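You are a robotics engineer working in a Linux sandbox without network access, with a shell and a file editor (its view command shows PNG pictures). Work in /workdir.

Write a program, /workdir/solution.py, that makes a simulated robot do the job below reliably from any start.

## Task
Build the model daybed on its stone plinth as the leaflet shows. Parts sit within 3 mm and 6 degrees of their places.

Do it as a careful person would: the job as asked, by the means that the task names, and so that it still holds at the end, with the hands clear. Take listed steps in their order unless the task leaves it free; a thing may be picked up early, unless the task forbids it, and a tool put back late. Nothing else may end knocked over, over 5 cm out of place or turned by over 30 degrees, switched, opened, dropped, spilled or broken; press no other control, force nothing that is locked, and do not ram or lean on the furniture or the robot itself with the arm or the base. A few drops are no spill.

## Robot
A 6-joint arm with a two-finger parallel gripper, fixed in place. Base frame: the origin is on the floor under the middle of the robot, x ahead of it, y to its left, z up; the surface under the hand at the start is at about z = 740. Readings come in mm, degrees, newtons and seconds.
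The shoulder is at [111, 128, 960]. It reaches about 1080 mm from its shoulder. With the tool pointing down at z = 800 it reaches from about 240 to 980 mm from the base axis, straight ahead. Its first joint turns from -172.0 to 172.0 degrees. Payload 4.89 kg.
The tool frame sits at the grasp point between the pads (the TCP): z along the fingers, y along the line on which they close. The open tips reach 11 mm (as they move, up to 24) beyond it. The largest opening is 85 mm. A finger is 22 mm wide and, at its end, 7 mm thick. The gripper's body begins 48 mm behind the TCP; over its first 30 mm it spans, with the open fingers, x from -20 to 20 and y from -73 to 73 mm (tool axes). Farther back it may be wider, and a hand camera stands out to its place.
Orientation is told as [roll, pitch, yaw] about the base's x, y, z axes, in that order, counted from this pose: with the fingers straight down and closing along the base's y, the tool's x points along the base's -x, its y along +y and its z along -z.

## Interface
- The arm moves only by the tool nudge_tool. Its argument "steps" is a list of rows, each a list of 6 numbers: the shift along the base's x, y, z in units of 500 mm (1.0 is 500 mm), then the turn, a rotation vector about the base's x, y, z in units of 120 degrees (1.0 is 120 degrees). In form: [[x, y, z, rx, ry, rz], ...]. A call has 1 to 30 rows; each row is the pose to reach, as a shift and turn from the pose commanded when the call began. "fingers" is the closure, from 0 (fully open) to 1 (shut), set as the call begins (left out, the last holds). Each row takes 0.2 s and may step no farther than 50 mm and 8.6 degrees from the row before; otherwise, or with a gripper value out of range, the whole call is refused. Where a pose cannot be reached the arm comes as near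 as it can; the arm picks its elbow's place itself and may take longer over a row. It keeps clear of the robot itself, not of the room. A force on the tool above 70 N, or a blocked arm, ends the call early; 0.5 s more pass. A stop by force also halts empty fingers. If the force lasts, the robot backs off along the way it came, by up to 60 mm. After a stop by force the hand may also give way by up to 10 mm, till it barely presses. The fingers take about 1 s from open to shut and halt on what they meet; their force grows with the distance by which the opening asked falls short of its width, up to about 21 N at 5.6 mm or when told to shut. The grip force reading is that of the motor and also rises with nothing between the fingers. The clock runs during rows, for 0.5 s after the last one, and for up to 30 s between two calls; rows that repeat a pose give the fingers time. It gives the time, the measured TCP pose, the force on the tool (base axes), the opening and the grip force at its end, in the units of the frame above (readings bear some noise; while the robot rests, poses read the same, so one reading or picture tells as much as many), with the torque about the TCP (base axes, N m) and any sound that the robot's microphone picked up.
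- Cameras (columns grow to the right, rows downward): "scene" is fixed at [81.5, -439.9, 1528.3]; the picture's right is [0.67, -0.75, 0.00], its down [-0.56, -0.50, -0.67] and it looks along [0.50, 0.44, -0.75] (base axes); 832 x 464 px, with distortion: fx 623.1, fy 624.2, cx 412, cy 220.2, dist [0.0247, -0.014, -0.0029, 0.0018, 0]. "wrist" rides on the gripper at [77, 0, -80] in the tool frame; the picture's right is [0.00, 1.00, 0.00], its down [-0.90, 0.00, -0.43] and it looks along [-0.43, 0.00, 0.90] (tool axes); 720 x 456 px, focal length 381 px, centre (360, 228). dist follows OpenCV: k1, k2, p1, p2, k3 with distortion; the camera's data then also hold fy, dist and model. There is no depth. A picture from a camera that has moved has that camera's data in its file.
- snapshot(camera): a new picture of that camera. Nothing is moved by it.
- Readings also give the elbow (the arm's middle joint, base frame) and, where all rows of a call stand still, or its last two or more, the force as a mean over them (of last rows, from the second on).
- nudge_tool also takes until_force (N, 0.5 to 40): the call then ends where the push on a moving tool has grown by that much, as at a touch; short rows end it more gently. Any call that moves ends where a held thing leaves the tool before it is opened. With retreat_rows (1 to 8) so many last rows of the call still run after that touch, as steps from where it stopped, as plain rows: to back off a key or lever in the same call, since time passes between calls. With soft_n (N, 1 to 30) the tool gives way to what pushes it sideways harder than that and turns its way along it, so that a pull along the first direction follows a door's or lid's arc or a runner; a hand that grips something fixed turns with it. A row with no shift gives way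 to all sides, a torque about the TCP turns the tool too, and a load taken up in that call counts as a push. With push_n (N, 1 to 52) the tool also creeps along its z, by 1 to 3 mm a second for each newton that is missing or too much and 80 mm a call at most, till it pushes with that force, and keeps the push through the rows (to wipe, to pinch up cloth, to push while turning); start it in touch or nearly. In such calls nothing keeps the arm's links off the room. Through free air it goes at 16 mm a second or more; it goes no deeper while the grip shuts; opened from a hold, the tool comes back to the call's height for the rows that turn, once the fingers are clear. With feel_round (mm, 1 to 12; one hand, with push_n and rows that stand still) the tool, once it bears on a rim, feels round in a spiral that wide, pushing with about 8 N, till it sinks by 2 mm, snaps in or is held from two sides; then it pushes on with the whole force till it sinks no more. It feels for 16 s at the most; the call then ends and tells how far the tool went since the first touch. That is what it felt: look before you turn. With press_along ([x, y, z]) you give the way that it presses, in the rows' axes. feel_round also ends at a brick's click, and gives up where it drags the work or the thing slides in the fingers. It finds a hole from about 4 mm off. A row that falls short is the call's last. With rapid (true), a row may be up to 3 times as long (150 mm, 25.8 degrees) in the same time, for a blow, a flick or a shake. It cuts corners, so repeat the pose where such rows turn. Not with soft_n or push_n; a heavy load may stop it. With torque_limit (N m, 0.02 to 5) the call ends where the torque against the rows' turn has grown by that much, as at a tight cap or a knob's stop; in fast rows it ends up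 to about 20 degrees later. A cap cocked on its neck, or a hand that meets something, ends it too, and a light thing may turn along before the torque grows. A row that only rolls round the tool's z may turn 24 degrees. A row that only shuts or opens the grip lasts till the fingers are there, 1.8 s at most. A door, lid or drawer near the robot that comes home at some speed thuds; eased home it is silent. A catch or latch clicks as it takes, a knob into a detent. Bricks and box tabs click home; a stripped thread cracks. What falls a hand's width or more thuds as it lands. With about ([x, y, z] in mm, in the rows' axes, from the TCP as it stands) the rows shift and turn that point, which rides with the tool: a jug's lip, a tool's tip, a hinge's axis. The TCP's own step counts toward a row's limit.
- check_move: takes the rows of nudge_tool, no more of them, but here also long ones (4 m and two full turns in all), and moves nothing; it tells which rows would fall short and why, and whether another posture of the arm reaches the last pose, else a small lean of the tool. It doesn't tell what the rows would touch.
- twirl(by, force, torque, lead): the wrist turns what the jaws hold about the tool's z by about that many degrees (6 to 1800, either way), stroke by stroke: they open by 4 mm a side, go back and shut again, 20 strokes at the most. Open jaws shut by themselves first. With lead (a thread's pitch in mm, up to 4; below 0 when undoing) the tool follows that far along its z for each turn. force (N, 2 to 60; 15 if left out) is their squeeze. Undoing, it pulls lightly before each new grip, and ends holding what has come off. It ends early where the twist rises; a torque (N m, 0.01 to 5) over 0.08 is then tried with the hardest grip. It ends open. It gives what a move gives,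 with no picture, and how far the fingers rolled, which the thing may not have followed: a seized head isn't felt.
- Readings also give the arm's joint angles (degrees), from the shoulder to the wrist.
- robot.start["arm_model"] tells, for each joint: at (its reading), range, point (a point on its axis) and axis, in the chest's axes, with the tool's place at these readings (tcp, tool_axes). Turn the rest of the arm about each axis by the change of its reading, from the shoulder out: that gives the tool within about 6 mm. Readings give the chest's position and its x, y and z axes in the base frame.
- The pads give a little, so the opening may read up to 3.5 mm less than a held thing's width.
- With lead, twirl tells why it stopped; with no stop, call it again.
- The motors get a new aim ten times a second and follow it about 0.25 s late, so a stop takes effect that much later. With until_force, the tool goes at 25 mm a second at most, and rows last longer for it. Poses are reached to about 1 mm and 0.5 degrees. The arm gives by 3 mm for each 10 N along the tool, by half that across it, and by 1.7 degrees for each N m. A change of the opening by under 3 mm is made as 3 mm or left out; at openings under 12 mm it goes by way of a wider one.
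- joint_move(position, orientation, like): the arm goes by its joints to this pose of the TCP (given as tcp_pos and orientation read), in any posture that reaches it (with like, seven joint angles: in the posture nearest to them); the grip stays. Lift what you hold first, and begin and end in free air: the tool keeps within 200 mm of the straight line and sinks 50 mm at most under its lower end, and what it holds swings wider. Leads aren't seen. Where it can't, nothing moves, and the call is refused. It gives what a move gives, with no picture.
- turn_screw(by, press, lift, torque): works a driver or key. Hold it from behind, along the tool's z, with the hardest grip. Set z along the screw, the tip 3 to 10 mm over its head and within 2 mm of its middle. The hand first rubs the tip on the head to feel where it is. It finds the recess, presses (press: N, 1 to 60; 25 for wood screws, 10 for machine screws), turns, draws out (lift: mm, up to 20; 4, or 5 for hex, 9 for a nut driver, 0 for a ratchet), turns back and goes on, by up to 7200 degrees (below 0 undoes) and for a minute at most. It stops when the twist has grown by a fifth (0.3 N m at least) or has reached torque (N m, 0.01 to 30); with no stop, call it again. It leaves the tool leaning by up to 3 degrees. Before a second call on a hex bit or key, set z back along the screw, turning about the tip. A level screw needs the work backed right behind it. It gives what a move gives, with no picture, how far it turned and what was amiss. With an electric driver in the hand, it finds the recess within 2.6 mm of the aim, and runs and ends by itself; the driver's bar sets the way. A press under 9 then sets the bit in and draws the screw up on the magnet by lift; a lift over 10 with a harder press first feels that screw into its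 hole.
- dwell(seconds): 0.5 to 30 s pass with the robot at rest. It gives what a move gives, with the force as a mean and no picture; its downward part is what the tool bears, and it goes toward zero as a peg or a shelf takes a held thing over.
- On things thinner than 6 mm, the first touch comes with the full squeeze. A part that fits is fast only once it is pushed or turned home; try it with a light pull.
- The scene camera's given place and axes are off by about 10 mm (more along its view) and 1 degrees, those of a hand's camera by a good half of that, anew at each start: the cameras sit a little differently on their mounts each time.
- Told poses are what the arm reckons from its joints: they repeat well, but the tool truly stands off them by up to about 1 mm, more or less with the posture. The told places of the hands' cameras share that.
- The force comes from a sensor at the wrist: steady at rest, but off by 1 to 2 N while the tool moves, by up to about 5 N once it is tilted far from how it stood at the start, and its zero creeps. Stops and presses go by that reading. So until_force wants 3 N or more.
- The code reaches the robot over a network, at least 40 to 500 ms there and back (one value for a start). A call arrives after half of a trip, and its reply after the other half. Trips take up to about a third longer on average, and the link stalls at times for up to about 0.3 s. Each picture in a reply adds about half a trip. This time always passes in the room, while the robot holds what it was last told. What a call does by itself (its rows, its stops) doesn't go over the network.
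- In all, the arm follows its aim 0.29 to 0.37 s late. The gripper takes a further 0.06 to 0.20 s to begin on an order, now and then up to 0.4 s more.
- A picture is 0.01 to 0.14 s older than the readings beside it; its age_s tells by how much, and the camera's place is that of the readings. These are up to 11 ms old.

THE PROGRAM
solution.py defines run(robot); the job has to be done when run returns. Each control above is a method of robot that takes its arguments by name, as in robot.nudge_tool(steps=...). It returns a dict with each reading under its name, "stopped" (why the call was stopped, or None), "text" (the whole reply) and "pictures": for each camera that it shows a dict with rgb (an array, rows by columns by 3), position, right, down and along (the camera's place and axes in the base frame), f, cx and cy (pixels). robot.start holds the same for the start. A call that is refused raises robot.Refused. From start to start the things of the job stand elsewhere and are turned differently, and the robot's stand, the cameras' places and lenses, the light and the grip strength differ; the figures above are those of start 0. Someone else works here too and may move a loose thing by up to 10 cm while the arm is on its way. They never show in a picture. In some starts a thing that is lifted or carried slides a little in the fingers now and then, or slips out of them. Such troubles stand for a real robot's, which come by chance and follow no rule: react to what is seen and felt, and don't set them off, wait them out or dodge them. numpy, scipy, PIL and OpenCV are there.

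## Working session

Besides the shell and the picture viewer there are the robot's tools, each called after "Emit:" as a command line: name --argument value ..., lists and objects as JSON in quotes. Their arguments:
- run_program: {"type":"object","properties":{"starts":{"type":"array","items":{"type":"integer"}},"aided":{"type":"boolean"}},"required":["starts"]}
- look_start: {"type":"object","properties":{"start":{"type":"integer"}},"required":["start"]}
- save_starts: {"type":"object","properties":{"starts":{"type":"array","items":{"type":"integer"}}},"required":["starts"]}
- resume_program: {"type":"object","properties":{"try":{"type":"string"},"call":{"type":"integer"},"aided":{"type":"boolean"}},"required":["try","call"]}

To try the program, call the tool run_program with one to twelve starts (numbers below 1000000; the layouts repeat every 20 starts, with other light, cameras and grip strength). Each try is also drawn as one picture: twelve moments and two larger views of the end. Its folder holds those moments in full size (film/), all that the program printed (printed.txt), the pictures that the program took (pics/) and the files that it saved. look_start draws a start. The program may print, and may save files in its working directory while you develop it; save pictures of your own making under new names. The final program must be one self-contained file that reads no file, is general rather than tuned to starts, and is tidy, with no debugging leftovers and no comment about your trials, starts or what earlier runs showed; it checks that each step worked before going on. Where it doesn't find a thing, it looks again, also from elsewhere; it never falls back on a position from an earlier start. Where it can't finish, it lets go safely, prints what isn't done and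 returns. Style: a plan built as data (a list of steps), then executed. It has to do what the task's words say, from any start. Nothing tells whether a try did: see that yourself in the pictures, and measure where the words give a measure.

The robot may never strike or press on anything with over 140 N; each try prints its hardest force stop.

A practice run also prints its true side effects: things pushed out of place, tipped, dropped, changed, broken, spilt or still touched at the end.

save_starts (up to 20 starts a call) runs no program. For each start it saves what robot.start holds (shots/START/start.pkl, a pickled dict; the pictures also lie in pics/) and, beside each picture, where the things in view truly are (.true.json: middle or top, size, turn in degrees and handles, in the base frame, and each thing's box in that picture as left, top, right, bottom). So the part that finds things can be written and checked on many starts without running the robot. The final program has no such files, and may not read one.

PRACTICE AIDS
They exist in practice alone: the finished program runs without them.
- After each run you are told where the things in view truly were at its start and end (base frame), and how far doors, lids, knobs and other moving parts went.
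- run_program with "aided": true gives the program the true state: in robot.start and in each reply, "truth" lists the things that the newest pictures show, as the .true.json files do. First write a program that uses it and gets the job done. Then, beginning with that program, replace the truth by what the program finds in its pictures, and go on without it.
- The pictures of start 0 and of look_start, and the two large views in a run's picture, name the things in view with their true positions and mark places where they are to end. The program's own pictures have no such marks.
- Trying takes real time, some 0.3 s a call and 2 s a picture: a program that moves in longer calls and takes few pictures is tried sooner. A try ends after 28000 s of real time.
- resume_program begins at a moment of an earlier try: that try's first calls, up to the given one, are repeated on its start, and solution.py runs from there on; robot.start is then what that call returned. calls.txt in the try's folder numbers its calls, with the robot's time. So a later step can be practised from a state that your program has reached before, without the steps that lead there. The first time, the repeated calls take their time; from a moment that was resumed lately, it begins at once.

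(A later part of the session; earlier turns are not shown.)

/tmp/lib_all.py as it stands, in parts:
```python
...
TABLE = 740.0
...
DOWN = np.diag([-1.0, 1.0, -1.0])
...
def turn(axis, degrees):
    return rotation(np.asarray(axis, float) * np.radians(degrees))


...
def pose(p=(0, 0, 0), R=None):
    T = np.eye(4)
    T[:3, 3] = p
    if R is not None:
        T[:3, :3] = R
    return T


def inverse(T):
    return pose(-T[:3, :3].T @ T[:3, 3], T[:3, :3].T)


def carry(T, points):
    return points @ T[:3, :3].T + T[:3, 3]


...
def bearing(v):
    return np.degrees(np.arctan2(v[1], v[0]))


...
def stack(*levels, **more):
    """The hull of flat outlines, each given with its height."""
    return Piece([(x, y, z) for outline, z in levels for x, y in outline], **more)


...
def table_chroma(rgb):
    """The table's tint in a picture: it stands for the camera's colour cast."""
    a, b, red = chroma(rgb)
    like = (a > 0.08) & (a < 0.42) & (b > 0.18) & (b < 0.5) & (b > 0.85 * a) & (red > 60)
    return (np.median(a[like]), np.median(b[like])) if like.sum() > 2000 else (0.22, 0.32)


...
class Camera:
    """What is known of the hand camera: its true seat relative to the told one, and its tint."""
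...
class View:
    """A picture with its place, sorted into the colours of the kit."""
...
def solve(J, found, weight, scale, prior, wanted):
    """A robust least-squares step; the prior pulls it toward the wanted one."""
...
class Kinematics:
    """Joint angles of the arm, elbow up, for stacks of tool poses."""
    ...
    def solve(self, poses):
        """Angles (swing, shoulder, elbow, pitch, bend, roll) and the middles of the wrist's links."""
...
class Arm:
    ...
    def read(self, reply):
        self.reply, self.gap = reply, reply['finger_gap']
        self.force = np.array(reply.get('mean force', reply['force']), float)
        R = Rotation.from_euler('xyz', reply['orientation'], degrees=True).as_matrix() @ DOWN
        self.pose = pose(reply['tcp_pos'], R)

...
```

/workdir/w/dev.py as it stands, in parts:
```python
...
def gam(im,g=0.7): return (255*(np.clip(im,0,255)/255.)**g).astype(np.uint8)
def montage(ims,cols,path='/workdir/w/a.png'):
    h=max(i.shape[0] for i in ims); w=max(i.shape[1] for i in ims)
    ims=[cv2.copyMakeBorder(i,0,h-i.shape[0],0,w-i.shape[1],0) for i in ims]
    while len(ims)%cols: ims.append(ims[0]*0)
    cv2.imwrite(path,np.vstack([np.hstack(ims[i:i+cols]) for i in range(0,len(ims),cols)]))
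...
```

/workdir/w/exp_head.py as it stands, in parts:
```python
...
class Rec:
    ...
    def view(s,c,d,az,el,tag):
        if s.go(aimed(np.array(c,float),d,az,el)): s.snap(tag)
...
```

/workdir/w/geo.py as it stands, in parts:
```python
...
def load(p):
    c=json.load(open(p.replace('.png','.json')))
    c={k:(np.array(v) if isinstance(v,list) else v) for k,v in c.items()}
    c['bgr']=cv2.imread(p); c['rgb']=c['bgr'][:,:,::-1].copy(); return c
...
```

View /workdir/start0/pics/000_scene.png

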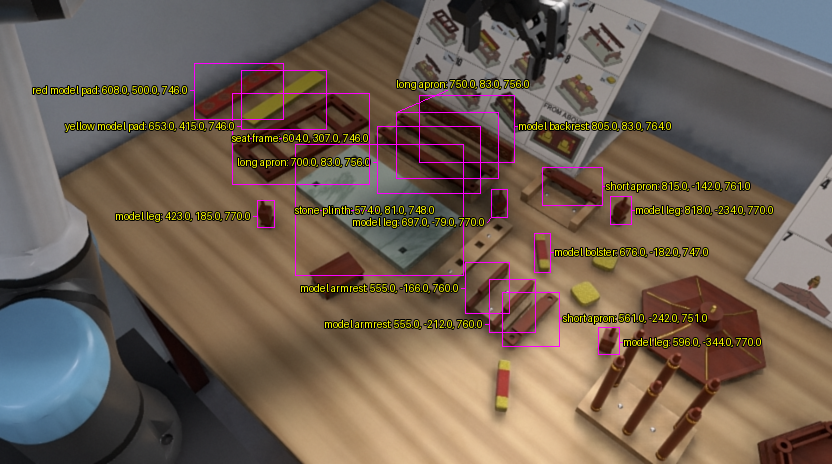

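```bash
cd /workdir && head -c 9000 w/all.txt; ls shots/0 shots/0/pics runs runs/008*; 
```

```text
== 0 [639.4, -84.4, 1081.0] [0.0, 0.0, 0.1] [  81.5 -439.9 1528.3] 380.8 None [-0.1, 0.1, 960.0] [60.0, 0.0, 0.0]
   stone plinth [574.0, 81.0, 748.0] [260.0, 140.0, 16.0] -91.0 0 [740.0, 756.0] 
   model leg [697.0, -79.0, 770.0] [18.0, 18.0, 61.0] 59.0 0 [740.0, 801.0] 
   model leg [596.0, -344.0, 770.0] [18.0, 18.0, 61.0] -73.0 0 [740.0, 801.0] 
   model leg [818.0, -234.0, 770.0] [18.0, 18.0, 61.0] -10.0 0 [740.0, 801.0] 
   model leg [423.0, 185.0, 770.0] [18.0, 18.0, 61.0] -143.0 0 [740.0, 801.0] 
   short apron [561.0, -242.0, 751.0] [108.0, 18.0, 22.0] -1.0 0 [740.0, 762.0] 
   long apron [700.0, 83.0, 756.0] [226.0, 18.0, 22.0] -90.0 0 [745.0, 767.0] 
   short apron [815.0, -142.0, 761.0] [108.0, 18.0, 22.0] -90.0 0 [750.0, 772.0] 
   long apron [750.0, 83.0, 756.0] [226.0, 18.0, 22.0] -90.0 0 [745.0, 767.0] 
   seat frame [604.0, 307.0, 746.0] [230.0, 112.0, 12.0] -5.0 0 [740.0, 752.0] 
   yellow model pad [653.0, 415.0, 746.0] [193.0, 37.0, 12.0] 3.0 0 [740.0, 752.0] 
   red model pad [608.0, 500.0, 746.0] [193.0, 37.0, 12.0] 1.0 0 [740.0, 752.0] 
   model backrest [805.0, 83.0, 764.0] [220.0, 8.0, 45.0] -90.0 0 [742.0, 787.0] 
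   model armrest [555.0, -166.0, 760.0] [94.0, 8.0, 36.0] 0.0 0 [742.0, 778.0] 
   model armrest [555.0, -212.0, 760.0] [94.0, 8.0, 36.0] 0.0 0 [742.0, 778.0] 
   model bolster [676.0, -182.0, 747.0] [16.0, 70.0, 15.0] -48.0 0 [740.0, 755.0] 
== 1 [579.8, 140.3, 1024.8] [0.0, 0.0, 0.0] [ 230.  -525.3 1410.5] 380.8 None [-0.0, -0.0, 959.9] [60.0, 0.0, 0.0]
   stone plinth [596.0, 139.0, 748.0] [260.0, 140.0, 16.0] 26.0 0 [740.0, 756.0] 
   model leg [559.0, 306.0, 770.0] [18.0, 18.0, 61.0] -171.0 0 [740.0, 801.0] 
   model leg [860.0, -20.0, 770.0] [18.0, 18.0, 61.0] 58.0 0 [740.0, 801.0] 
   model leg [696.0, -210.0, 770.0] [18.0, 18.0, 61.0] -64.0 0 [740.0, 801.0] 
   model leg [678.0, -153.0, 770.0] [18.0, 18.0, 61.0] -178.0 0 [740.0, 801.0] 
   short apron [916.0, -129.0, 756.0] [108.0, 18.0, 22.0] -125.0 9 [737.0, 775.0] 
   long apron [850.0, 183.0, 756.0] [226.0, 18.0, 22.0] -90.0 0 [745.0, 767.0] 
   short apron [1035.0, -145.0, 751.0] [108.0, 18.0, 22.0] -68.0 0 [740.0, 762.0] 
   long apron [900.0, 183.0, 756.0] [226.0, 18.0, 22.0] -90.0 0 [745.0, 767.0] 
   seat frame [805.0, 405.0, 746.0] [230.0, 112.0, 12.0] 6.0 0 [740.0, 752.0] 
   yellow model pad [847.0, 529.0, 746.0] [193.0, 37.0, 12.0] 0.0 0 [740.0, 752.0] 
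   red model pad [745.0, 594.0, 746.0] [193.0, 37.0, 12.0] 6.0 0 [740.0, 752.0] 
   model backrest [955.0, 183.0, 764.0] [220.0, 8.0, 45.0] -90.0 0 [742.0, 787.0] 
   model armrest [705.0, -66.0, 760.0] [94.0, 8.0, 36.0] 0.0 0 [742.0, 778.0] 
   model armrest [705.0, -112.0, 760.0] [94.0, 8.0, 36.0] 0.0 0 [742.0, 778.0] 
   model bolster [934.0, -210.0, 747.0] [16.0, 70.0, 15.0] -88.0 0 [740.0, 755.0] 
== 2 [374.4, 406.4, 1051.8] [0.0, 0.0, 0.0] [ 264.2 -615.6 1534.5] 380.8 None [0.1, -0.0, 959.8] [60.0, 0.0, 0.0]
   stone plinth [578.0, 191.0, 748.0] [260.0, 140.0, 16.0] -89.0 0 [740.0, 756.0] 
   model leg [402.0, 143.0, 770.0] [18.0, 18.0, 61.0] -11.0 0 [740.0, 801.0] 
   model leg [447.0, 77.0, 770.0] [18.0, 18.0, 61.0] -30.0 0 [740.0, 801.0] 
   model leg [726.0, -188.0, 770.0] [18.0, 18.0, 61.0] 161.0 0 [740.0, 801.0] 
   model leg [323.0, 113.0, 770.0] [18.0, 18.0, 61.0] -164.0 0 [740.0, 801.0] 
   short apron [765.0, -42.0, 761.0] [108.0, 18.0, 22.0] -90.0 0 [750.0, 772.0] 
   long apron [700.0, 183.0, 756.0] [226.0, 18.0, 22.0] -90.0 0 [745.0, 767.0] 
   short apron [855.0, -92.0, 751.0] [108.0, 18.0, 22.0] -88.0 0 [740.0, 762.0] 
   long apron [771.0, 182.0, 753.0] [226.0, 18.0, 22.0] -94.0 1 [739.0, 767.0] 
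   seat frame [527.0, 408.0, 746.0] [230.0, 112.0, 12.0] 3.0 0 [740.0, 752.0] 
   yellow model pad [643.0, 517.0, 746.0] [193.0, 37.0, 12.0] -7.0 0 [740.0, 752.0] 
   red model pad [567.0, 585.0, 746.0] [193.0, 37.0, 12.0] 2.0 0 [740.0, 752.0] 
   model backrest [805.0, 183.0, 764.0] [220.0, 8.0, 45.0] -90.0 0 [742.0, 787.0] 
   model armrest [555.0, -66.0, 760.0] [94.0, 8.0, 36.0] 0.0 0 [742.0, 778.0] 
   model armrest [555.0, -112.0, 760.0] [94.0, 8.0, 36.0] 0.0 0 [742.0, 778.0] 
   model bolster [666.0, -97.0, 747.0] [16.0, 70.0, 15.0] -82.0 0 [740.0, 755.0] 
== 3 [302.1, 308.5, 991.3] [0.0, 0.0, 0.0] [ 405.2 -471.  1665.7] 380.8 None [0.1, -0.1, 960.0] [60.0, 0.0, 0.0]
   stone plinth [626.0, 185.0, 748.0] [260.0, 140.0, 16.0] -92.0 0 [740.0, 756.0] 
   model leg [769.0, 17.0, 770.0] [18.0, 18.0, 61.0] -104.0 0 [740.0, 801.0] 
   model leg [526.0, -137.0, 770.0] [18.0, 18.0, 61.0] 76.0 0 [740.0, 801.0] 
   model leg [724.0, -127.0, 770.0] [18.0, 18.0, 61.0] 95.0 0 [740.0, 801.0] 
   model leg [470.0, 140.0, 770.0] [18.0, 18.0, 61.0] -146.0 0 [740.0, 801.0] 
   short apron [925.0, -171.0, 751.0] [108.0, 18.0, 22.0] -70.0 0 [740.0, 762.0] 
   long apron [750.0, 183.0, 756.0] [226.0, 18.0, 22.0] -90.0 0 [745.0, 767.0] 
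   short apron [838.0, -49.0, 754.0] [108.0, 18.0, 22.0] -149.0 0 [743.0, 765.0] 
   long apron [800.0, 183.0, 756.0] [226.0, 18.0, 22.0] -90.0 0 [745.0, 767.0] 
   seat frame [633.0, 412.0, 746.0] [230.0, 112.0, 12.0] 3.0 0 [740.0, 752.0] 
   yellow model pad [671.0, 517.0, 746.0] [193.0, 37.0, 12.0] 3.0 0 [740.0, 752.0] 
   red model pad [709.0, 586.0, 746.0] [193.0, 37.0, 12.0] 176.0 0 [740.0, 752.0] 
   model backrest [855.0, 183.0, 764.0] [220.0, 8.0, 45.0] -90.0 0 [742.0, 787.0] 
   model armrest [605.0, -66.0, 760.0] [94.0, 8.0, 36.0] 0.0 0 [742.0, 778.0] 
   model armrest [605.0, -112.0, 760.0] [94.0, 8.0, 36.0] 0.0 0 [742.0, 778.0] 
   model bolster [729.0, -67.0, 747.0] [16.0, 70.0, 15.0] -94.0 0 [740.0, 755.0] 
== 4 [545.9, 126.3, 1039.9] [0.0, 0.0, 0.0] [ 136.8 -594.1 1403.5] 380.8 None [-0.0, 0.0, 960.0] [60.0, 0.0, 0.0]
   stone plinth [576.0, 97.0, 748.0] [260.0, 140.0, 16.0] -91.0 0 [740.0, 756.0] 
   model leg [475.0, -84.0, 770.0] [18.0, 18.0, 61.0] -109.0 0 [740.0, 801.0] 
   model leg [452.0, 41.0, 770.0] [18.0, 18.0, 61.0] -37.0 0 [740.0, 801.0] 
   model leg [781.0, -151.0, 773.0] [18.0, 18.0, 61.0] -158.0 0 [743.0, 804.0] 
   model leg [732.0, -94.0, 757.0] [18.0, 18.0, 61.0] 2.0 65 [736.0, 778.0] 
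   short apron [778.0, -248.0, 749.0] [108.0, 18.0, 22.0] 129.0 90 [740.0, 758.0] 
   long apron [700.0, 83.0, 756.0] [226.0, 18.0, 22.0] -90.0 0 [745.0, 767.0] 
   short apron [876.0, -246.0, 751.0] [108.0, 18.0, 22.0] -81.0 0 [740.0, 762.0] 
   long apron [750.0, 83.0, 756.0] [226.0, 18.0, 22.0] -90.0 0 [745.0, 767.0] 
   seat frame [609.0, 314.0, 746.0] [230.0, 112.0, 12.0] -1.0 0 [740.0, 752.0] 
   yellow model pad [550.0, 416.0, 746.0] [193.0, 37.0, 12.0] 3.0 0 [740.0, 752.0] 
   red model pad [558.0, 485.0, 746.0] [193.0, 37.0, 12.0] -1.0 0 [740.0, 752.0] 
   model backrest [805.0, 83.0, 764.0] [220.0, 8.0, 45.0] -90.0 0 [742.0, 787.0] 
   model armrest [555.0, -166.0, 760.0] [94.0, 8.0, 36.0] 0.0 0 [742.0, 778.0] 
   model armrest [555.0, -212.0, 760.0] [94.0, 8.0, 36.0] 0.0 0 [742.0, 778.0] 
   model bolster [742.0, -58.0, 747.0] [16.0, 70.0, 15.0] -89.0 0 [740.0, 755.0] 
== 5 [562.7, -280.8, 1024.4] [0.0, 0.0, 0.0] [  333.7 -1000.9  1766.4] 380.8 None [-0.0, 0.1, 959.7] [60.0, 0.0, 0.0]
   stone plinth [681.0, -12.0, 748.0] [260.0, 140.0, 16.0] -90.0 0 [740.0, 756.0] 
   model leg [580.0, -94.0, 770.0] [18.0, 18.0, 61.0] 111.0 0 [740.0, 801.0] 
   model leg [740.0, -400.0, 770.0] [18.0, 18.0, 61.0] 18.0 0 [740.0, 801.0] 
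   model leg [426.0, -62.0, 770.0] [18.0, 18.0, 61.0] 172.0 0 [740.0, 801.0] 
   model leg [547.0, -46.0, 770.0] [18.0, 18.0, 61.0] 126.0 0 [740.0, 801.0] 
   short apron [647.0, -201.0, 763.0] [108.0, 18.0, 22.0] -35.0 0 [752.0, 774.0] 
   long apron [800.0, -17.0, 756.0] [226.0, 18.0, 22.0] -90.0 0 [745.0, 767.0] 
   short apron [931.0, -387.0, 751.0] [108.0, 18.0, 22.0] -98.0 0 [740.0, 762.0] 
   long apron [850.0, -17.0, 756.0] [226.0, 18.0, 22.0] -90.0 0 [745.0, 767.0] 
   seat frame [655.0, 211.0, 746.0] [230.0, 112.0, 12.0] 2.0 0 [740.0, 752.0] 
   yellow model pad [887.0, 263.0, 746.0] [193.0, 37.0, 12.0] 165.0 0 [740.0, 752.0] 
   red model pad [660.0, 355.0, 746.0] [193.0, 37.0, 12.0] 19.0 0 [740.0, 752.0] 
   model backrest [905.0, -17.0, 764.0] [220.0, 8.0, 45.0] -90.0 0 [742.0, 787.0] 
   model armrest [655.0, -266.0, 760.0] [94.0, 8.0, 36.0] 0.0 0 [742.0, 778.0] 
   model armrest [655.0, -312.0, 760.0] [94.0, 8.0, 36.0] 0.0 0 [742.0, 778.0] 
   model bolster [512.0, -136.0, 747.0] [16.0, 70.0, 15.0] -151.0 0 [740.0, 755.0] 
== 6 [457.3, -258.0, 996.4] [0.0, 0.0, 0.0] [ 155.  -700.6 1783.5] 380.8 None [0.3, -0.1, 960.0] [60.0, 0.0, 0.0]
   stone plinth [675.0, 146.0, 748.0] [260.0, 140.0, 16.0] -92.0 0 [740.0, 756.0] 
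   model leg [757.0, -147.0, 770.0] [18.0, 18.0, 61.0] 30.0 0 [740.0, 801.0] 
   model leg [818.0, -177.0, 770.0] [18.0, 18.0, 61.0] 78.0 0 [740.0, 801.0] 
   model leg [572.0, -53.0, 770.0] [18.0, 18.0, 61.0] -87.0 0 [740.0, 801.0] 
   model leg [716.0, 2.0, 755.0] [18.0, 18.0, 61.0] 100.0 72 [737.0, 773.0] 
   short apron [865.0, -92.0, 761.0] [108.0, 18.0, 22.0] -90.0 0 [7runs:
002_start1
003_start0
004_start0
005_start0
006_start0
007_start0
008_start0

runs/008_start0:
calls.txt
film
film.png
log.pkl
pics
printed.txt
solution.py

shots/0:
pics
start.pkl

shots/0/pics:
000_scene.json
000_scene.png
000_scene.true.json
000_wrist.json
000_wrist.png
000_wrist.true.json
```

```bash
cd /workdir && cat > w/t.py <<'EOF'
exec(open('/workdir/w/dev.py').read())
ims=[cv2.imread(f'shots/{i}/pics/000_scene.png') for i in range(20)]
montage([gam(i,0.8) for i in ims[:8]],2,'w/a.png')
montage([gam(i,0.8) for i in ims[8:16]],2,'w/b.png')
s=pickle.load(open('shots/4/start.pkl','rb'))
print(s.keys()); print({k:v for k,v in s['pictures']['scene'].items() if k!='rgb'}); print(s['arm_model'])
k=Kinematics(s); print(k.__dict__)
R = Rotation.from_euler('xyz', s['orientation'], degrees=True).as_matrix() @ DOWN
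print(k.solve(pose(s['tcp_pos'],R)[None])[0], s['joint angles'])
EOF
python3 w/t.py
```

```text
dict_keys(['stopped', 'text', 't', 'tcp_pos', 'orientation', 'force', 'wrist_torque', 'finger_gap', 'gripper_force', 'joint angles', 'elbow', 'chest position', 'chest axes', 'pictures', 'arm_model'])
{'position': array([ 136.8, -594.1, 1403.5]), 'right': array([ 0.77, -0.64,  0.  ]), 'down': array([-0.43, -0.51, -0.75]), 'along': array([ 0.48,  0.57, -0.66]), 'f': 492.6, 'cx': 412.0, 'cy': 220.2, 'fy': 493.5, 'dist': array([ 0.02, -0.01, -0.  ,  0.  ,  0.  ]), 'model': 'radial', 'age_s': 0.091}
{'at': [-0.94, 0.77, 0.0, 104.47, 105.22, 90.0, -0.96], 'range': [[-170.0, 170.0], [-95.0, 112.0], [0.0, 0.0], [2.0, 164.0], [-66.0, 273.0], [-170.0, 170.0], [-175.0, 175.0]], 'point': [[60.0, 0.0, 0.0], [62.3, 138.0, 0.0], [62.3, 138.0, 0.0], [65.8, 6.9, 425.0], [444.0, 0.7, 321.9], [446.1, 127.7, 321.9], [546.0, 126.0, 221.9]], 'axis': [[0.0, 0.0, 1.0], [0.0164, 0.9999, 0.0], [0.0, 0.0, 0.0], [0.0164, 0.9999, 0.0], [-0.0164, -0.9999, 0.0], [-0.9999, 0.0164, 0.0003], [-0.0003, -0.0001, -1.0]], 'slides': [False, False, False, False, False, False, False], 'tcp': [546.0, 126.0, 79.9], 'tool_axes': [[-1.0, -0.0004, 0.0003], [-0.0004, 1.0, -0.0001], [-0.0003, -0.0001, -1.0]]}
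{'base': array([ 60.,   0., 960.]), 'upper': np.float64(425.0375476089828), 'fore': np.float64(392.0501115806379), 'offset': np.float64(134.01927), 'wrist': np.float64(99.99048999999997), 'hand': np.float64(241.9702)}
[[ -0.91   0.75 104.5  105.25  90.    -0.91]] [-0.9, 0.8, 0.0, 104.5, 105.2, 90.0, -1.0]
```

View /workdir/w/a.png

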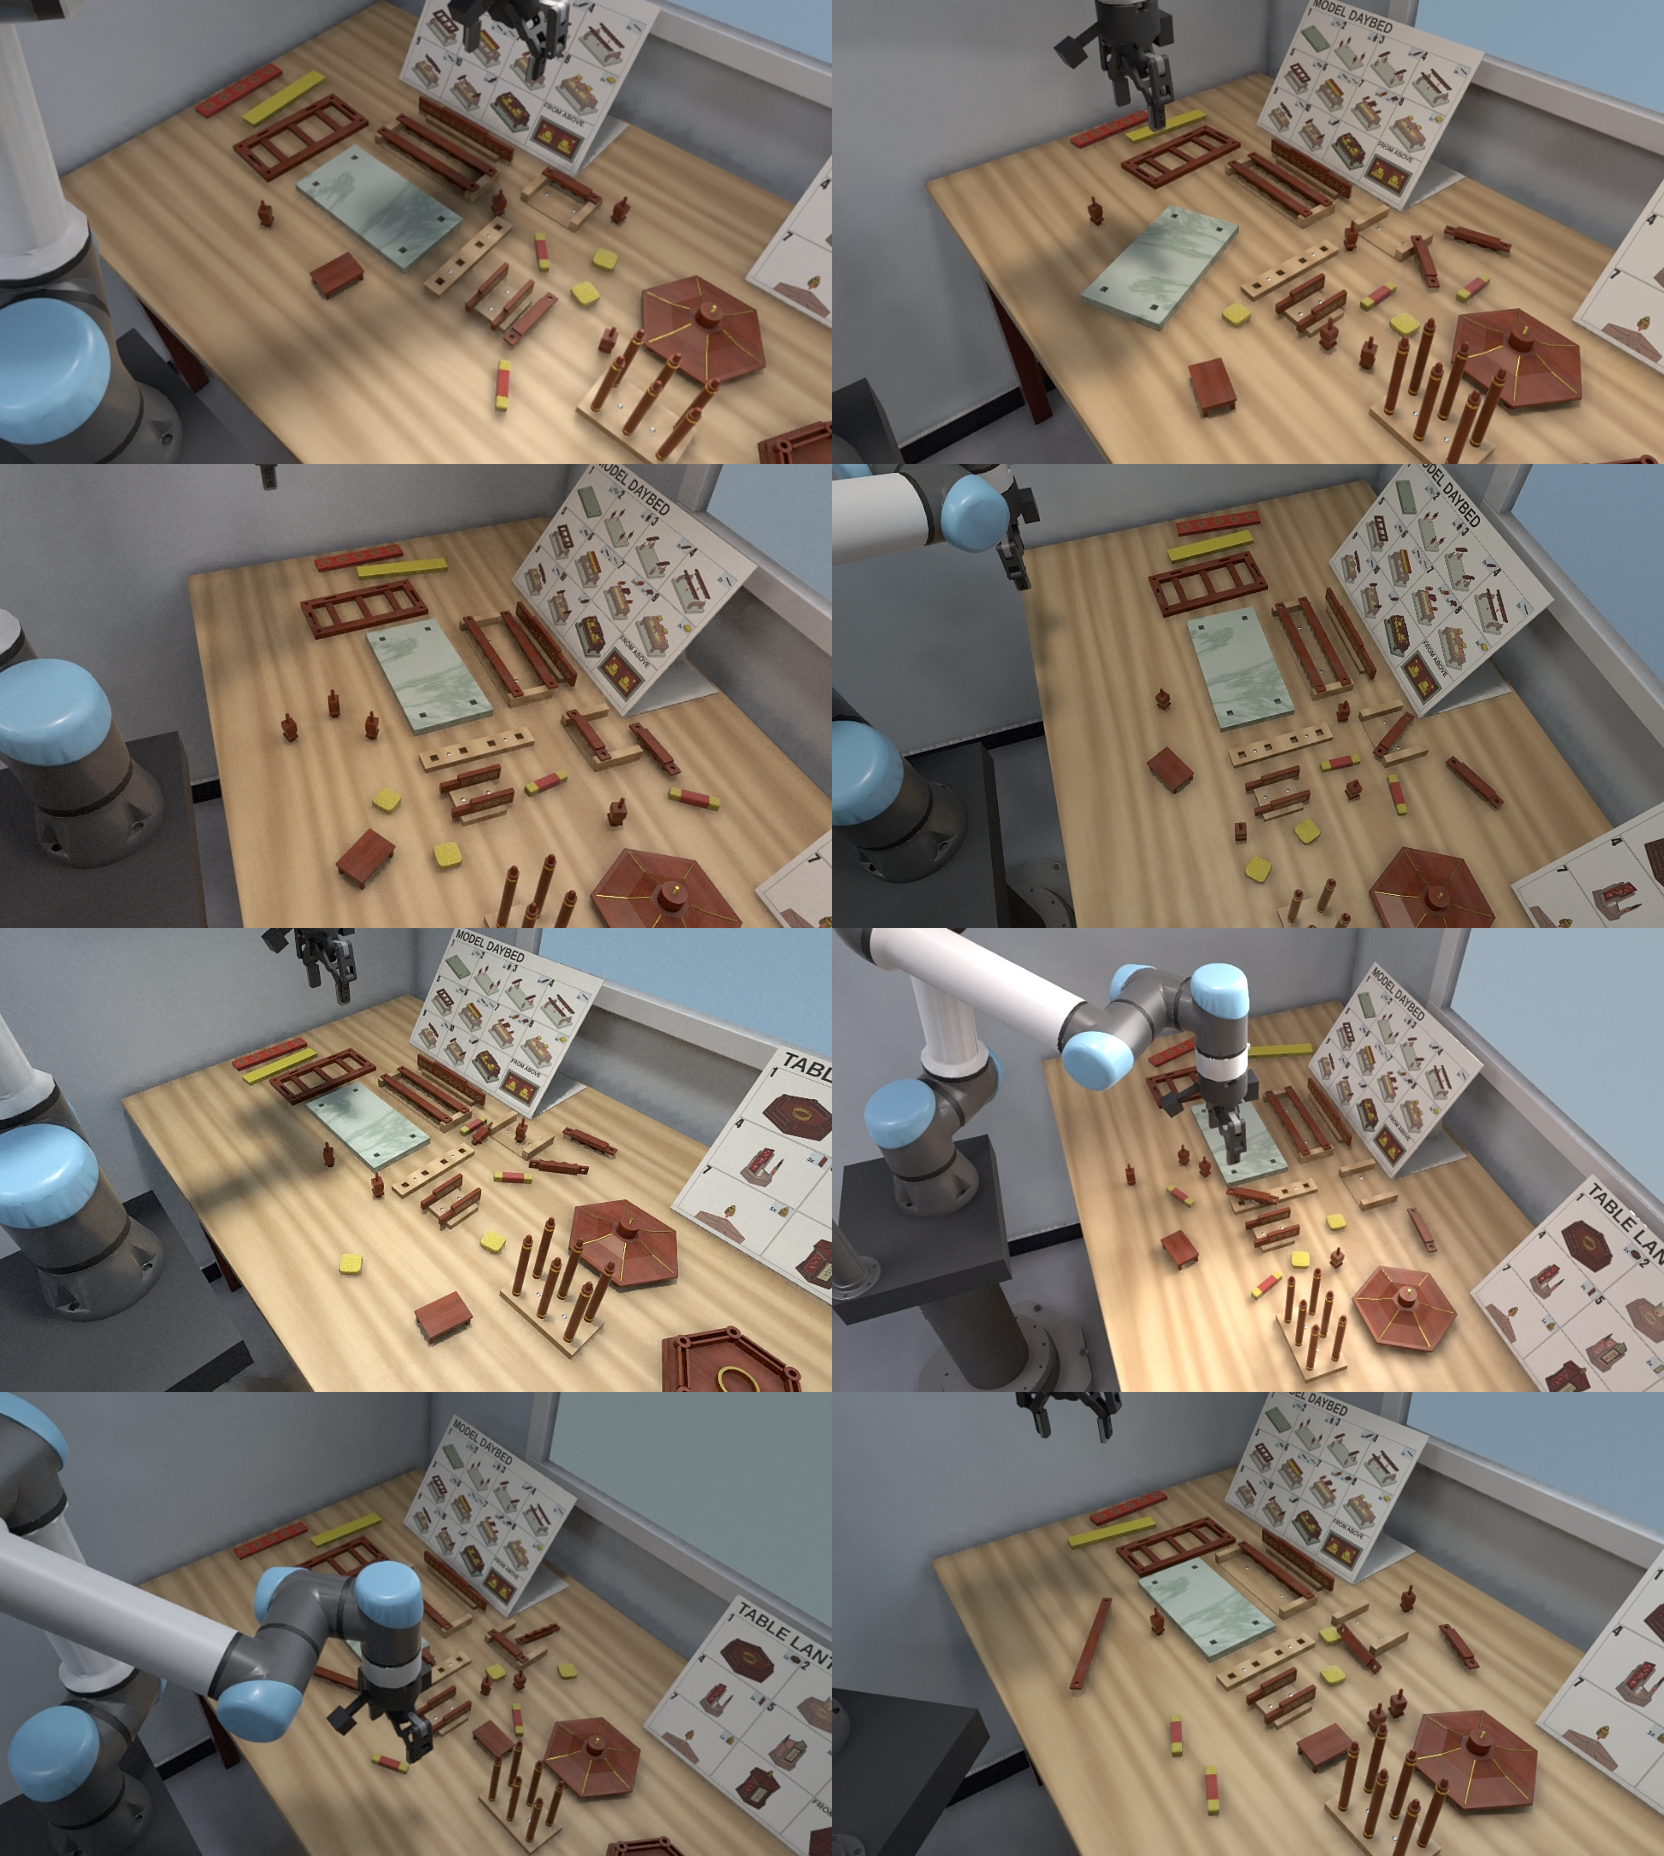

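```bash
cd /workdir && grep -A1 "^==" w/all.txt | grep -v "^--" | paste - - | awk '{$1=$1};1' | cut -c1-200; grep "backrest" w/all.txt | cut -c1-100 | cat -n; df -h . | tail -1; cat runs/008*/pics/*5_wrist.json | head -c 700
```

```text
== 0 [639.4, -84.4, 1081.0] [0.0, 0.0, 0.1] [ 81.5 -439.9 1528.3] 380.8 None [-0.1, 0.1, 960.0] [60.0, 0.0, 0.0] stone plinth [574.0, 81.0, 748.0] [260.0, 140.0, 16.0] -91.0 0 [740.0, 756.0]
== 1 [579.8, 140.3, 1024.8] [0.0, 0.0, 0.0] [ 230. -525.3 1410.5] 380.8 None [-0.0, -0.0, 959.9] [60.0, 0.0, 0.0] stone plinth [596.0, 139.0, 748.0] [260.0, 140.0, 16.0] 26.0 0 [740.0, 756.0]
== 2 [374.4, 406.4, 1051.8] [0.0, 0.0, 0.0] [ 264.2 -615.6 1534.5] 380.8 None [0.1, -0.0, 959.8] [60.0, 0.0, 0.0] stone plinth [578.0, 191.0, 748.0] [260.0, 140.0, 16.0] -89.0 0 [740.0, 756.0]
== 3 [302.1, 308.5, 991.3] [0.0, 0.0, 0.0] [ 405.2 -471. 1665.7] 380.8 None [0.1, -0.1, 960.0] [60.0, 0.0, 0.0] stone plinth [626.0, 185.0, 748.0] [260.0, 140.0, 16.0] -92.0 0 [740.0, 756.0]
== 4 [545.9, 126.3, 1039.9] [0.0, 0.0, 0.0] [ 136.8 -594.1 1403.5] 380.8 None [-0.0, 0.0, 960.0] [60.0, 0.0, 0.0] stone plinth [576.0, 97.0, 748.0] [260.0, 140.0, 16.0] -91.0 0 [740.0, 756.0]
== 5 [562.7, -280.8, 1024.4] [0.0, 0.0, 0.0] [ 333.7 -1000.9 1766.4] 380.8 None [-0.0, 0.1, 959.7] [60.0, 0.0, 0.0] stone plinth [681.0, -12.0, 748.0] [260.0, 140.0, 16.0] -90.0 0 [740.0, 756.0]
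== 6 [457.3, -258.0, 996.4] [0.0, 0.0, 0.0] [ 155. -700.6 1783.5] 380.8 None [0.3, -0.1, 960.0] [60.0, 0.0, 0.0] stone plinth [675.0, 146.0, 748.0] [260.0, 140.0, 16.0] -92.0 0 [740.0, 756.0]
== 7 [462.1, -292.3, 1086.1] [0.0, 0.0, 0.0] [-316. -675.8 1428.1] 380.8 None [-0.1, -0.1, 960.1] [60.0, 0.0, 0.0] stone plinth [508.0, -461.0, 748.0] [260.0, 140.0, 16.0] -135.0 0 [740.0, 756.0]
== 8 [534.2, -312.1, 1064.3] [0.0, 0.0, 0.0] [ 79. -855.7 2243.1] 380.8 None [-0.1, 0.0, 959.9] [60.0, 0.0, 0.0] stone plinth [525.0, 137.0, 748.0] [260.0, 140.0, 16.0] 130.0 0 [740.0, 756.0]
== 9 [576.5, 92.7, 1010.9] [0.0, 0.0, 0.0] [ 212.1 -546.9 1399.4] 380.8 None [-0.1, -0.1, 960.1] [60.0, 0.0, 0.0] stone plinth [685.0, 33.0, 748.0] [260.0, 140.0, 16.0] -90.0 0 [740.0, 756.0]
== 10 [502.5, 248.2, 991.5] [0.0, -0.1, -0.1] [ 290.5 -495.5 1583.7] 380.8 None [0.0, 0.0, 959.9] [60.0, 0.0, 0.0] stone plinth [518.0, 143.0, 748.0] [260.0, 140.0, 16.0] 178.0 0 [740.0, 756.0]
== 11 [558.7, 47.6, 1043.0] [0.0, 0.0, -0.1] [ 482.8 -609.1 1632.6] 380.8 None [0.0, 0.1, 960.0] [60.0, 0.0, 0.0] stone plinth [663.0, 35.0, 748.0] [260.0, 140.0, 16.0] 17.0 0 [740.0, 756.0]
== 12 [534.4, 264.2, 1070.5] [0.0, -0.1, 0.0] [ 106.8 -606.7 1836.9] 380.8 None [0.1, -0.1, 960.0] [60.0, 0.0, 0.0] stone plinth [646.0, 180.0, 748.0] [260.0, 140.0, 16.0] -91.0 0 [740.0, 756.0]
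== 13 [23.6, -632.1, 1030.6] [0.0, 0.0, -0.1] [-774.4 -833.3 2021.6] 380.8 None [-0.1, -0.0, 960.1] [60.0, 0.0, 0.0] stone plinth [440.0, -386.0, 748.0] [260.0, 140.0, 16.0] -2.0 0 [740.0, 756.0]
== 14 [521.3, 205.9, 1050.0] [0.0, 0.0, 0.0] [ 378.3 -661.2 1430.4] 380.8 None [-0.1, -0.1, 960.0] [60.0, 0.0, 0.0] stone plinth [633.0, 52.0, 748.0] [260.0, 140.0, 16.0] -90.0 0 [740.0, 756.0]
== 15 [559.2, -142.1, 1049.6] [0.0, 0.0, 0.0] [ 338.2 -616.1 1879.2] 380.8 None [-0.2, 0.1, 959.9] [60.0, 0.0, 0.0] stone plinth [612.0, 182.0, 748.0] [260.0, 140.0, 16.0] -175.0 0 [740.0, 756.0]
== 16 [504.3, -154.4, 1060.9] [0.0, 0.0, 0.0] [ 369.3 -502. 1549.2] 380.8 None [-0.1, -0.1, 959.8] [60.0, 0.0, 0.0] stone plinth [572.0, 163.0, 748.0] [260.0, 140.0, 16.0] -92.0 0 [740.0, 756.0]
== 17 [391.8, -454.0, 1020.9] [0.0, 0.0, 0.0] [ 300.1 -499. 1688.5] 380.8 None [-0.1, -0.2, 960.1] [60.0, 0.0, 0.0] stone plinth [733.0, 28.0, 748.0] [260.0, 140.0, 16.0] -88.0 0 [740.0, 756.0]
== 18 [208.5, -546.2, 1049.6] [0.0, 0.0, 0.0] [-567.8 -851.4 2239.7] 380.8 None [-0.1, 0.1, 960.0] [60.0, 0.0, 0.0] stone plinth [467.0, -364.0, 748.0] [260.0, 140.0, 16.0] -64.0 0 [740.0, 756.0]
== 19 [465.1, -239.9, 1052.1] [0.0, 0.0, 0.0] [ 47.5 -865. 1655.5] 380.8 None [0.0, 0.0, 959.9] [60.0, 0.0, 0.0] stone plinth [628.0, 35.0, 748.0] [260.0, 140.0, 16.0] -90.0 0 [740.0, 756.0]
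     1	   model backrest [805.0, 83.0, 764.0] [220.0, 8.0, 45.0] -90.0 0 [742.0, 787.0] 
     2	   model backrest [955.0, 183.0, 764.0] [220.0, 8.0, 45.0] -90.0 0 [742.0, 787.0] 
     3	   model backrest [805.0, 183.0, 764.0] [220.0, 8.0, 45.0] -90.0 0 [742.0, 787.0] 
     4	   model backrest [855.0, 183.0, 764.0] [220.0, 8.0, 45.0] -90.0 0 [742.0, 787.0] 
     5	   model backrest [805.0, 83.0, 764.0] [220.0, 8.0, 45.0] -90.0 0 [742.0, 787.0] 
     6	   model backrest [905.0, -17.0, 764.0] [220.0, 8.0, 45.0] -90.0 0 [742.0, 787.0] 
     7	   model backrest [905.0, 133.0, 764.0] [220.0, 8.0, 45.0] -90.0 0 [742.0, 787.0] 
     8	   model backrest [663.0, -617.0, 764.0] [220.0, 8.0, 45.0] -135.0 0 [742.0, 787.0] 
     9	   model backrest [905.0, 133.0, 764.0] [220.0, 8.0, 45.0] -90.0 0 [742.0, 787.0] 
    10	   model backrest [905.0, 33.0, 764.0] [220.0, 8.0, 45.0] -90.0 0 [742.0, 787.0] 
    11	   model backrest [805.0, 83.0, 764.0] [220.0, 8.0, 45.0] -90.0 0 [742.0, 787.0] 
    12	   model backrest [955.0, 33.0, 764.0] [220.0, 8.0, 45.0] -90.0 0 [742.0, 787.0] 
    13	   model backrest [855.0, 183.0, 764.0] [220.0, 8.0, 45.0] -90.0 0 [742.0, 787.0] 
    14	   model backrest [663.0, -617.0, 764.0] [220.0, 8.0, 45.0] -135.0 0 [742.0, 787.0] 
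    15	   model backrest [855.0, 33.0, 764.0] [220.0, 8.0, 45.0] -90.0 0 [742.0, 787.0] 
    16	   model backrest [905.0, 183.0, 764.0] [220.0, 8.0, 45.0] -90.0 0 [742.0, 787.0] 
    17	   model backrest [805.0, 183.0, 764.0] [220.0, 8.0, 45.0] -90.0 0 [742.0, 787.0] 
    18	   model backrest [955.0, 33.0, 764.0] [220.0, 8.0, 45.0] -90.0 0 [742.0, 787.0] 
    19	   model backrest [663.0, -617.0, 764.0] [220.0, 8.0, 45.0] -135.0 0 [742.0, 787.0] 
    20	   model backrest [855.0, 33.0, 764.0] [220.0, 8.0, 45.0] -90.0 0 [742.0, 787.0] 
/dev/vda        252G  1.7G   80G   2% /
{"position": [523.4, 259.2, 824.3], "right": [0.5994, -0.8004, 0.0025], "down": [-0.3021, -0.2234, 0.9267], "along": [-0.7413, -0.5562, -0.3757], "f": 380.8, "cx": 360.0, "cy": 228.0, "age_s": 0.046}{"position": [478.5, -167.0, 918.9], "right": [0.0001, 1.0, -0.0018], "down": [0.9027, 0.0007, 0.4305], "along": [0.4305, -0.0017, -0.9027], "f": 380.8, "cx": 360.0, "cy": 228.0, "age_s": 0.042}
```

View /workdir/w/b.png

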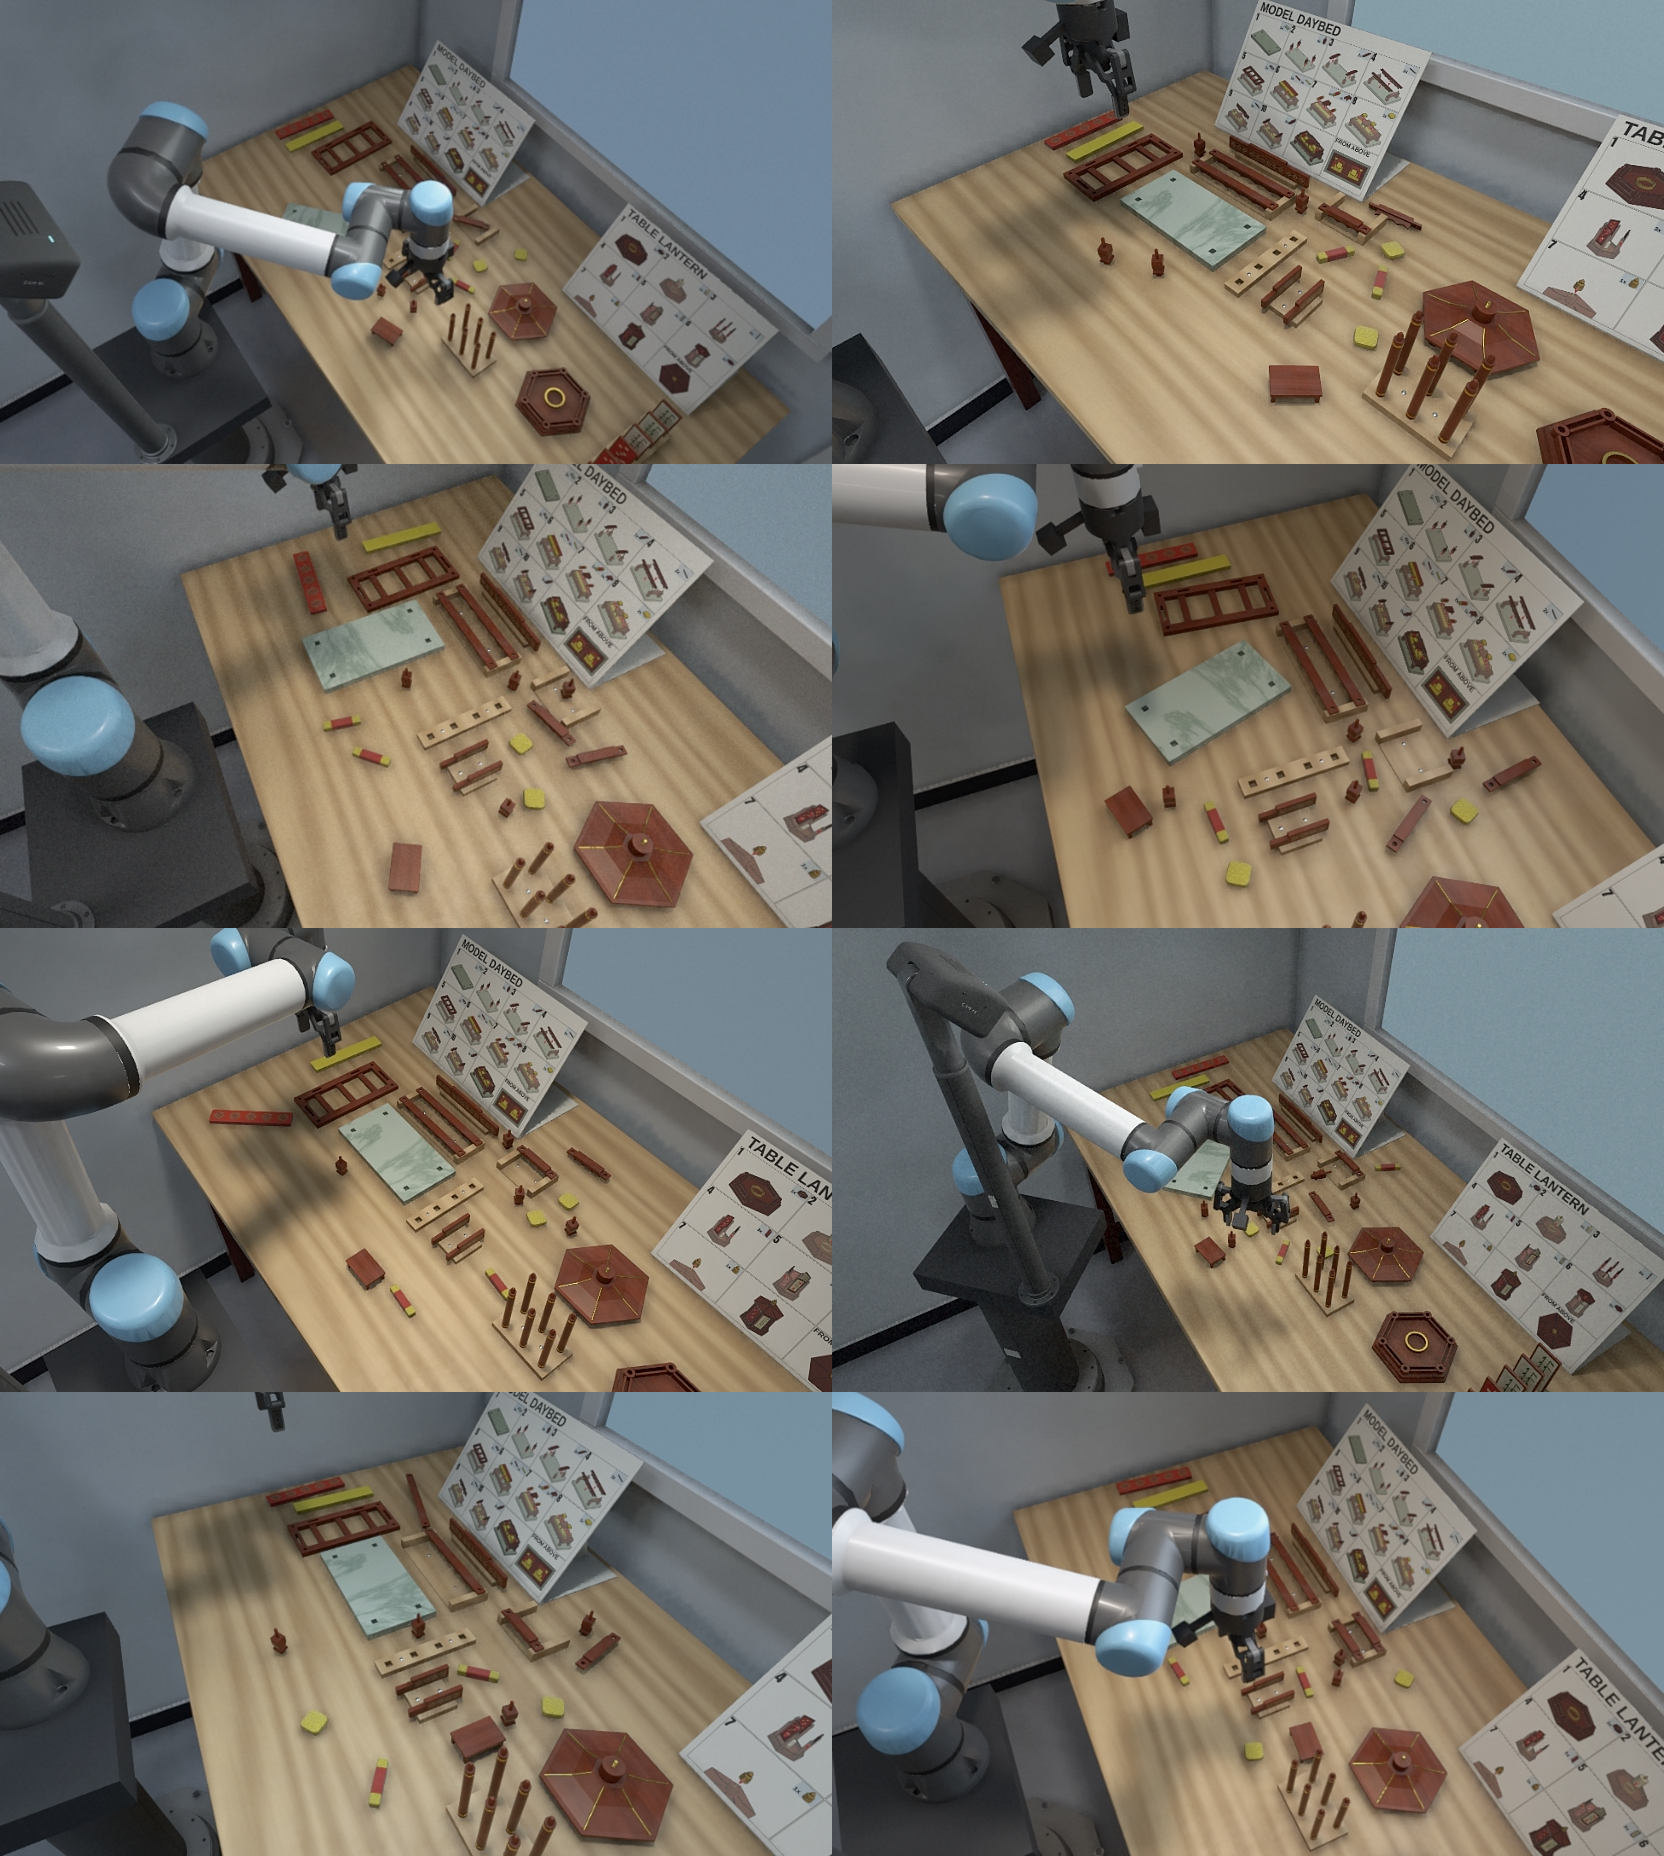

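```bash
cd /workdir && cat > src/f_find.py <<'EOF'
# ---------------------------------------------------------------- finding things

class Grid:
    """Square cells over a patch of the table."""

    def __init__(self, low, high, cell):
        self.low, self.cell = np.array(low[:2], float), cell
        self.shape = tuple(np.ceil((np.array(high[:2]) - self.low) / cell).astype(int)[::-1] + 1)

    def cells(self, points):
        """Rows and columns of points; those outside go to the border."""
        return tuple(np.clip((points[..., i] - self.low[i]) / self.cell + 0.5, 0, self.shape[1 - i] - 1)
                     .astype(np.intp) for i in (1, 0))

    def points(self, rows, columns, z=TABLE):
        return np.stack(np.broadcast_arrays(self.low[0] + columns * self.cell,
                                            self.low[1] + rows * self.cell, z), axis=-1)

    def warp(self, view, image, z):
        """What a view shows at each cell, were it at this height."""
        T = inverse(view.place)
        K = np.array([[view.f[0], 0, view.centre[0]], [0, view.f[1], view.centre[1]], [0, 0, 1]])
        H = K @ np.c_[T[:3, :2] * self.cell, carry(T, np.r_[self.low, z])]
        return cv2.warpPerspective(image, H, self.shape[::-1], flags=cv2.INTER_LINEAR | cv2.WARP_INVERSE_MAP)


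def spot_plinth(view):
    """The pose of the largest patch of stone in a view, and whether it has the plinth's size."""
    grid = Grid((-200, -900), (1000, 700), 2.5)
    stone = grid.warp(view, view.colours[..., 2] * view.free, TABLE + 14) > 0.5
    stone = cv2.morphologyEx(stone.astype(np.uint8), cv2.MORPH_OPEN, np.ones((5, 5), np.uint8))
    count, labels, stats, _ = cv2.connectedComponentsWithStats(stone)
    found = []
    for label in range(1, count):
        points = grid.points(*np.nonzero(labels == label))[:, :2].astype(np.float32)
        (x, y), size, angle = cv2.minAreaRect(points)
        share = stats[label, cv2.CC_STAT_AREA] * grid.cell ** 2 / (260 * 140)
        if share > 0.15 and max(size) < 310 and min(size) < 190 and 250 < np.hypot(x, y) < 950:
            whole = abs(max(size) - 262) < 22 and abs(min(size) - 142) < 18
            found.append((share, pose((x, y, TABLE), turn(Z, angle + 90 * (size[1] > size[0]))), whole))
    return max(found, key=lambda f: f[0])[1:] if found else (None, False)


EOF
cat > w/t.py <<'EOF'
exec(open('/workdir/w/dev.py').read())
for i in range(20):
    s=pickle.load(open(f'shots/{i}/start.pkl','rb'))
    tr=json.load(open(f'shots/{i}/pics/000_scene.true.json'))
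    out=[]
    for c in ('scene','wrist'):
        p=s['pictures'][c]; v=View(p,Camera(table_chroma(p['rgb'])),85 if c=='wrist' else None)
        T,w=spot_plinth(v)
        out.append(None if T is None else (T[:2,3].round(),round(bearing(T[:3,0])),w))
    print(i,out)
print(json.dumps(tr)[:900])
EOF
python3 w/t.py
```

```text
0 [(array([588.,  92.]), 88, True), (array([585.,  79.]), 90, False)]
1 [(array([596., 158.]), 27, True), (array([629., 163.]), 26, False)]
2 [(array([-67., 325.]), 97, False), (array([572., 116.]), 2, False)]
3 [(array([622., 181.]), 88, True), (array([630., 205.]), 90, False)]
4 [(array([585.,  36.]), 0, False), (array([566., 180.]), 180, False)]
5 [(array([-31., 336.]), 90, True), (array([676., -15.]), 90, True)]
6 [(array([748., 194.]), 58, False), (array([686.,  92.]), 180, False)]
7 [(array([ 511., -449.]), 45, True), (array([ 554., -413.]), 135, False)]
8 [(array([831.,  80.]), 90, False), None]
9 [(array([671.,  54.]), 92, True), (array([687.,  35.]), 91, True)]
10 [(array([525., 138.]), 178, True), (array([451., 148.]), 90, False)]
11 [(array([664.,  11.]), 15, True), (array([665.,  35.]), 17, True)]
12 [(array([642., 186.]), 90, True), (array([637., 115.]), 0, False)]
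13 [(array([ 659., -486.]), 20, False), None]
14 [(array([654.,  71.]), 90, True), (array([637.,  45.]), 90, True)]
15 [(array([790., 375.]), 66, False), (array([541., 153.]), 7, False)]
16 [(array([580.,  90.]), 88, False), (array([576.,  99.]), 178, False)]
17 [(array([737.,   5.]), 91, True), None]
18 [(array([ 415., -274.]), 118, True), (array([ 488., -420.]), 116, False)]
19 [(array([ 76., 324.]), 90, False), (array([630.,  46.]), 91, True)]
{"time_s": 0.0, "things": [{"name": "stone plinth", "centre": [628.0, 35.0, 748.0], "size": [260.0, 140.0, 16.0], "yaw": -90.0, "tilt": 0, "foot_top_z": [740.0, 756.0], "box": [324, 200, 447, 289]}, {"name": "model leg", "centre": [524.0, 99.0, 770.0], "size": [18.0, 18.0, 61.0], "yaw": 155.0, "tilt": 0, "foot_top_z": [740.0, 801.0], "box": [321, 223, 331, 247]}, {"name": "model leg", "centre": [684.0, -232.0, 770.0], "size": [18.0, 18.0, 61.0], "yaw": -123.0, "tilt": 0, "foot_top_z": [740.0, 801.0], "box": [480, 279, 492, 304]}, {"name": "model leg", "centre": [508.0, -297.0, 770.0], "size": [18.0, 18.0, 61.0], "yaw": 20.0, "tilt": 0, "foot_top_z": [740.0, 801.0], "box": [427, 344, 442, 369]}, {"name": "model leg", "centre": [512.0, -83.0, 770.0], "size": [18.0, 18.0, 61.0], "yaw": -43.0, "tilt": 0, "foot_top_z": [740.0, 801.0], "box": [363, 273, 375, 298]}, {"name": "short apron", "cen
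```

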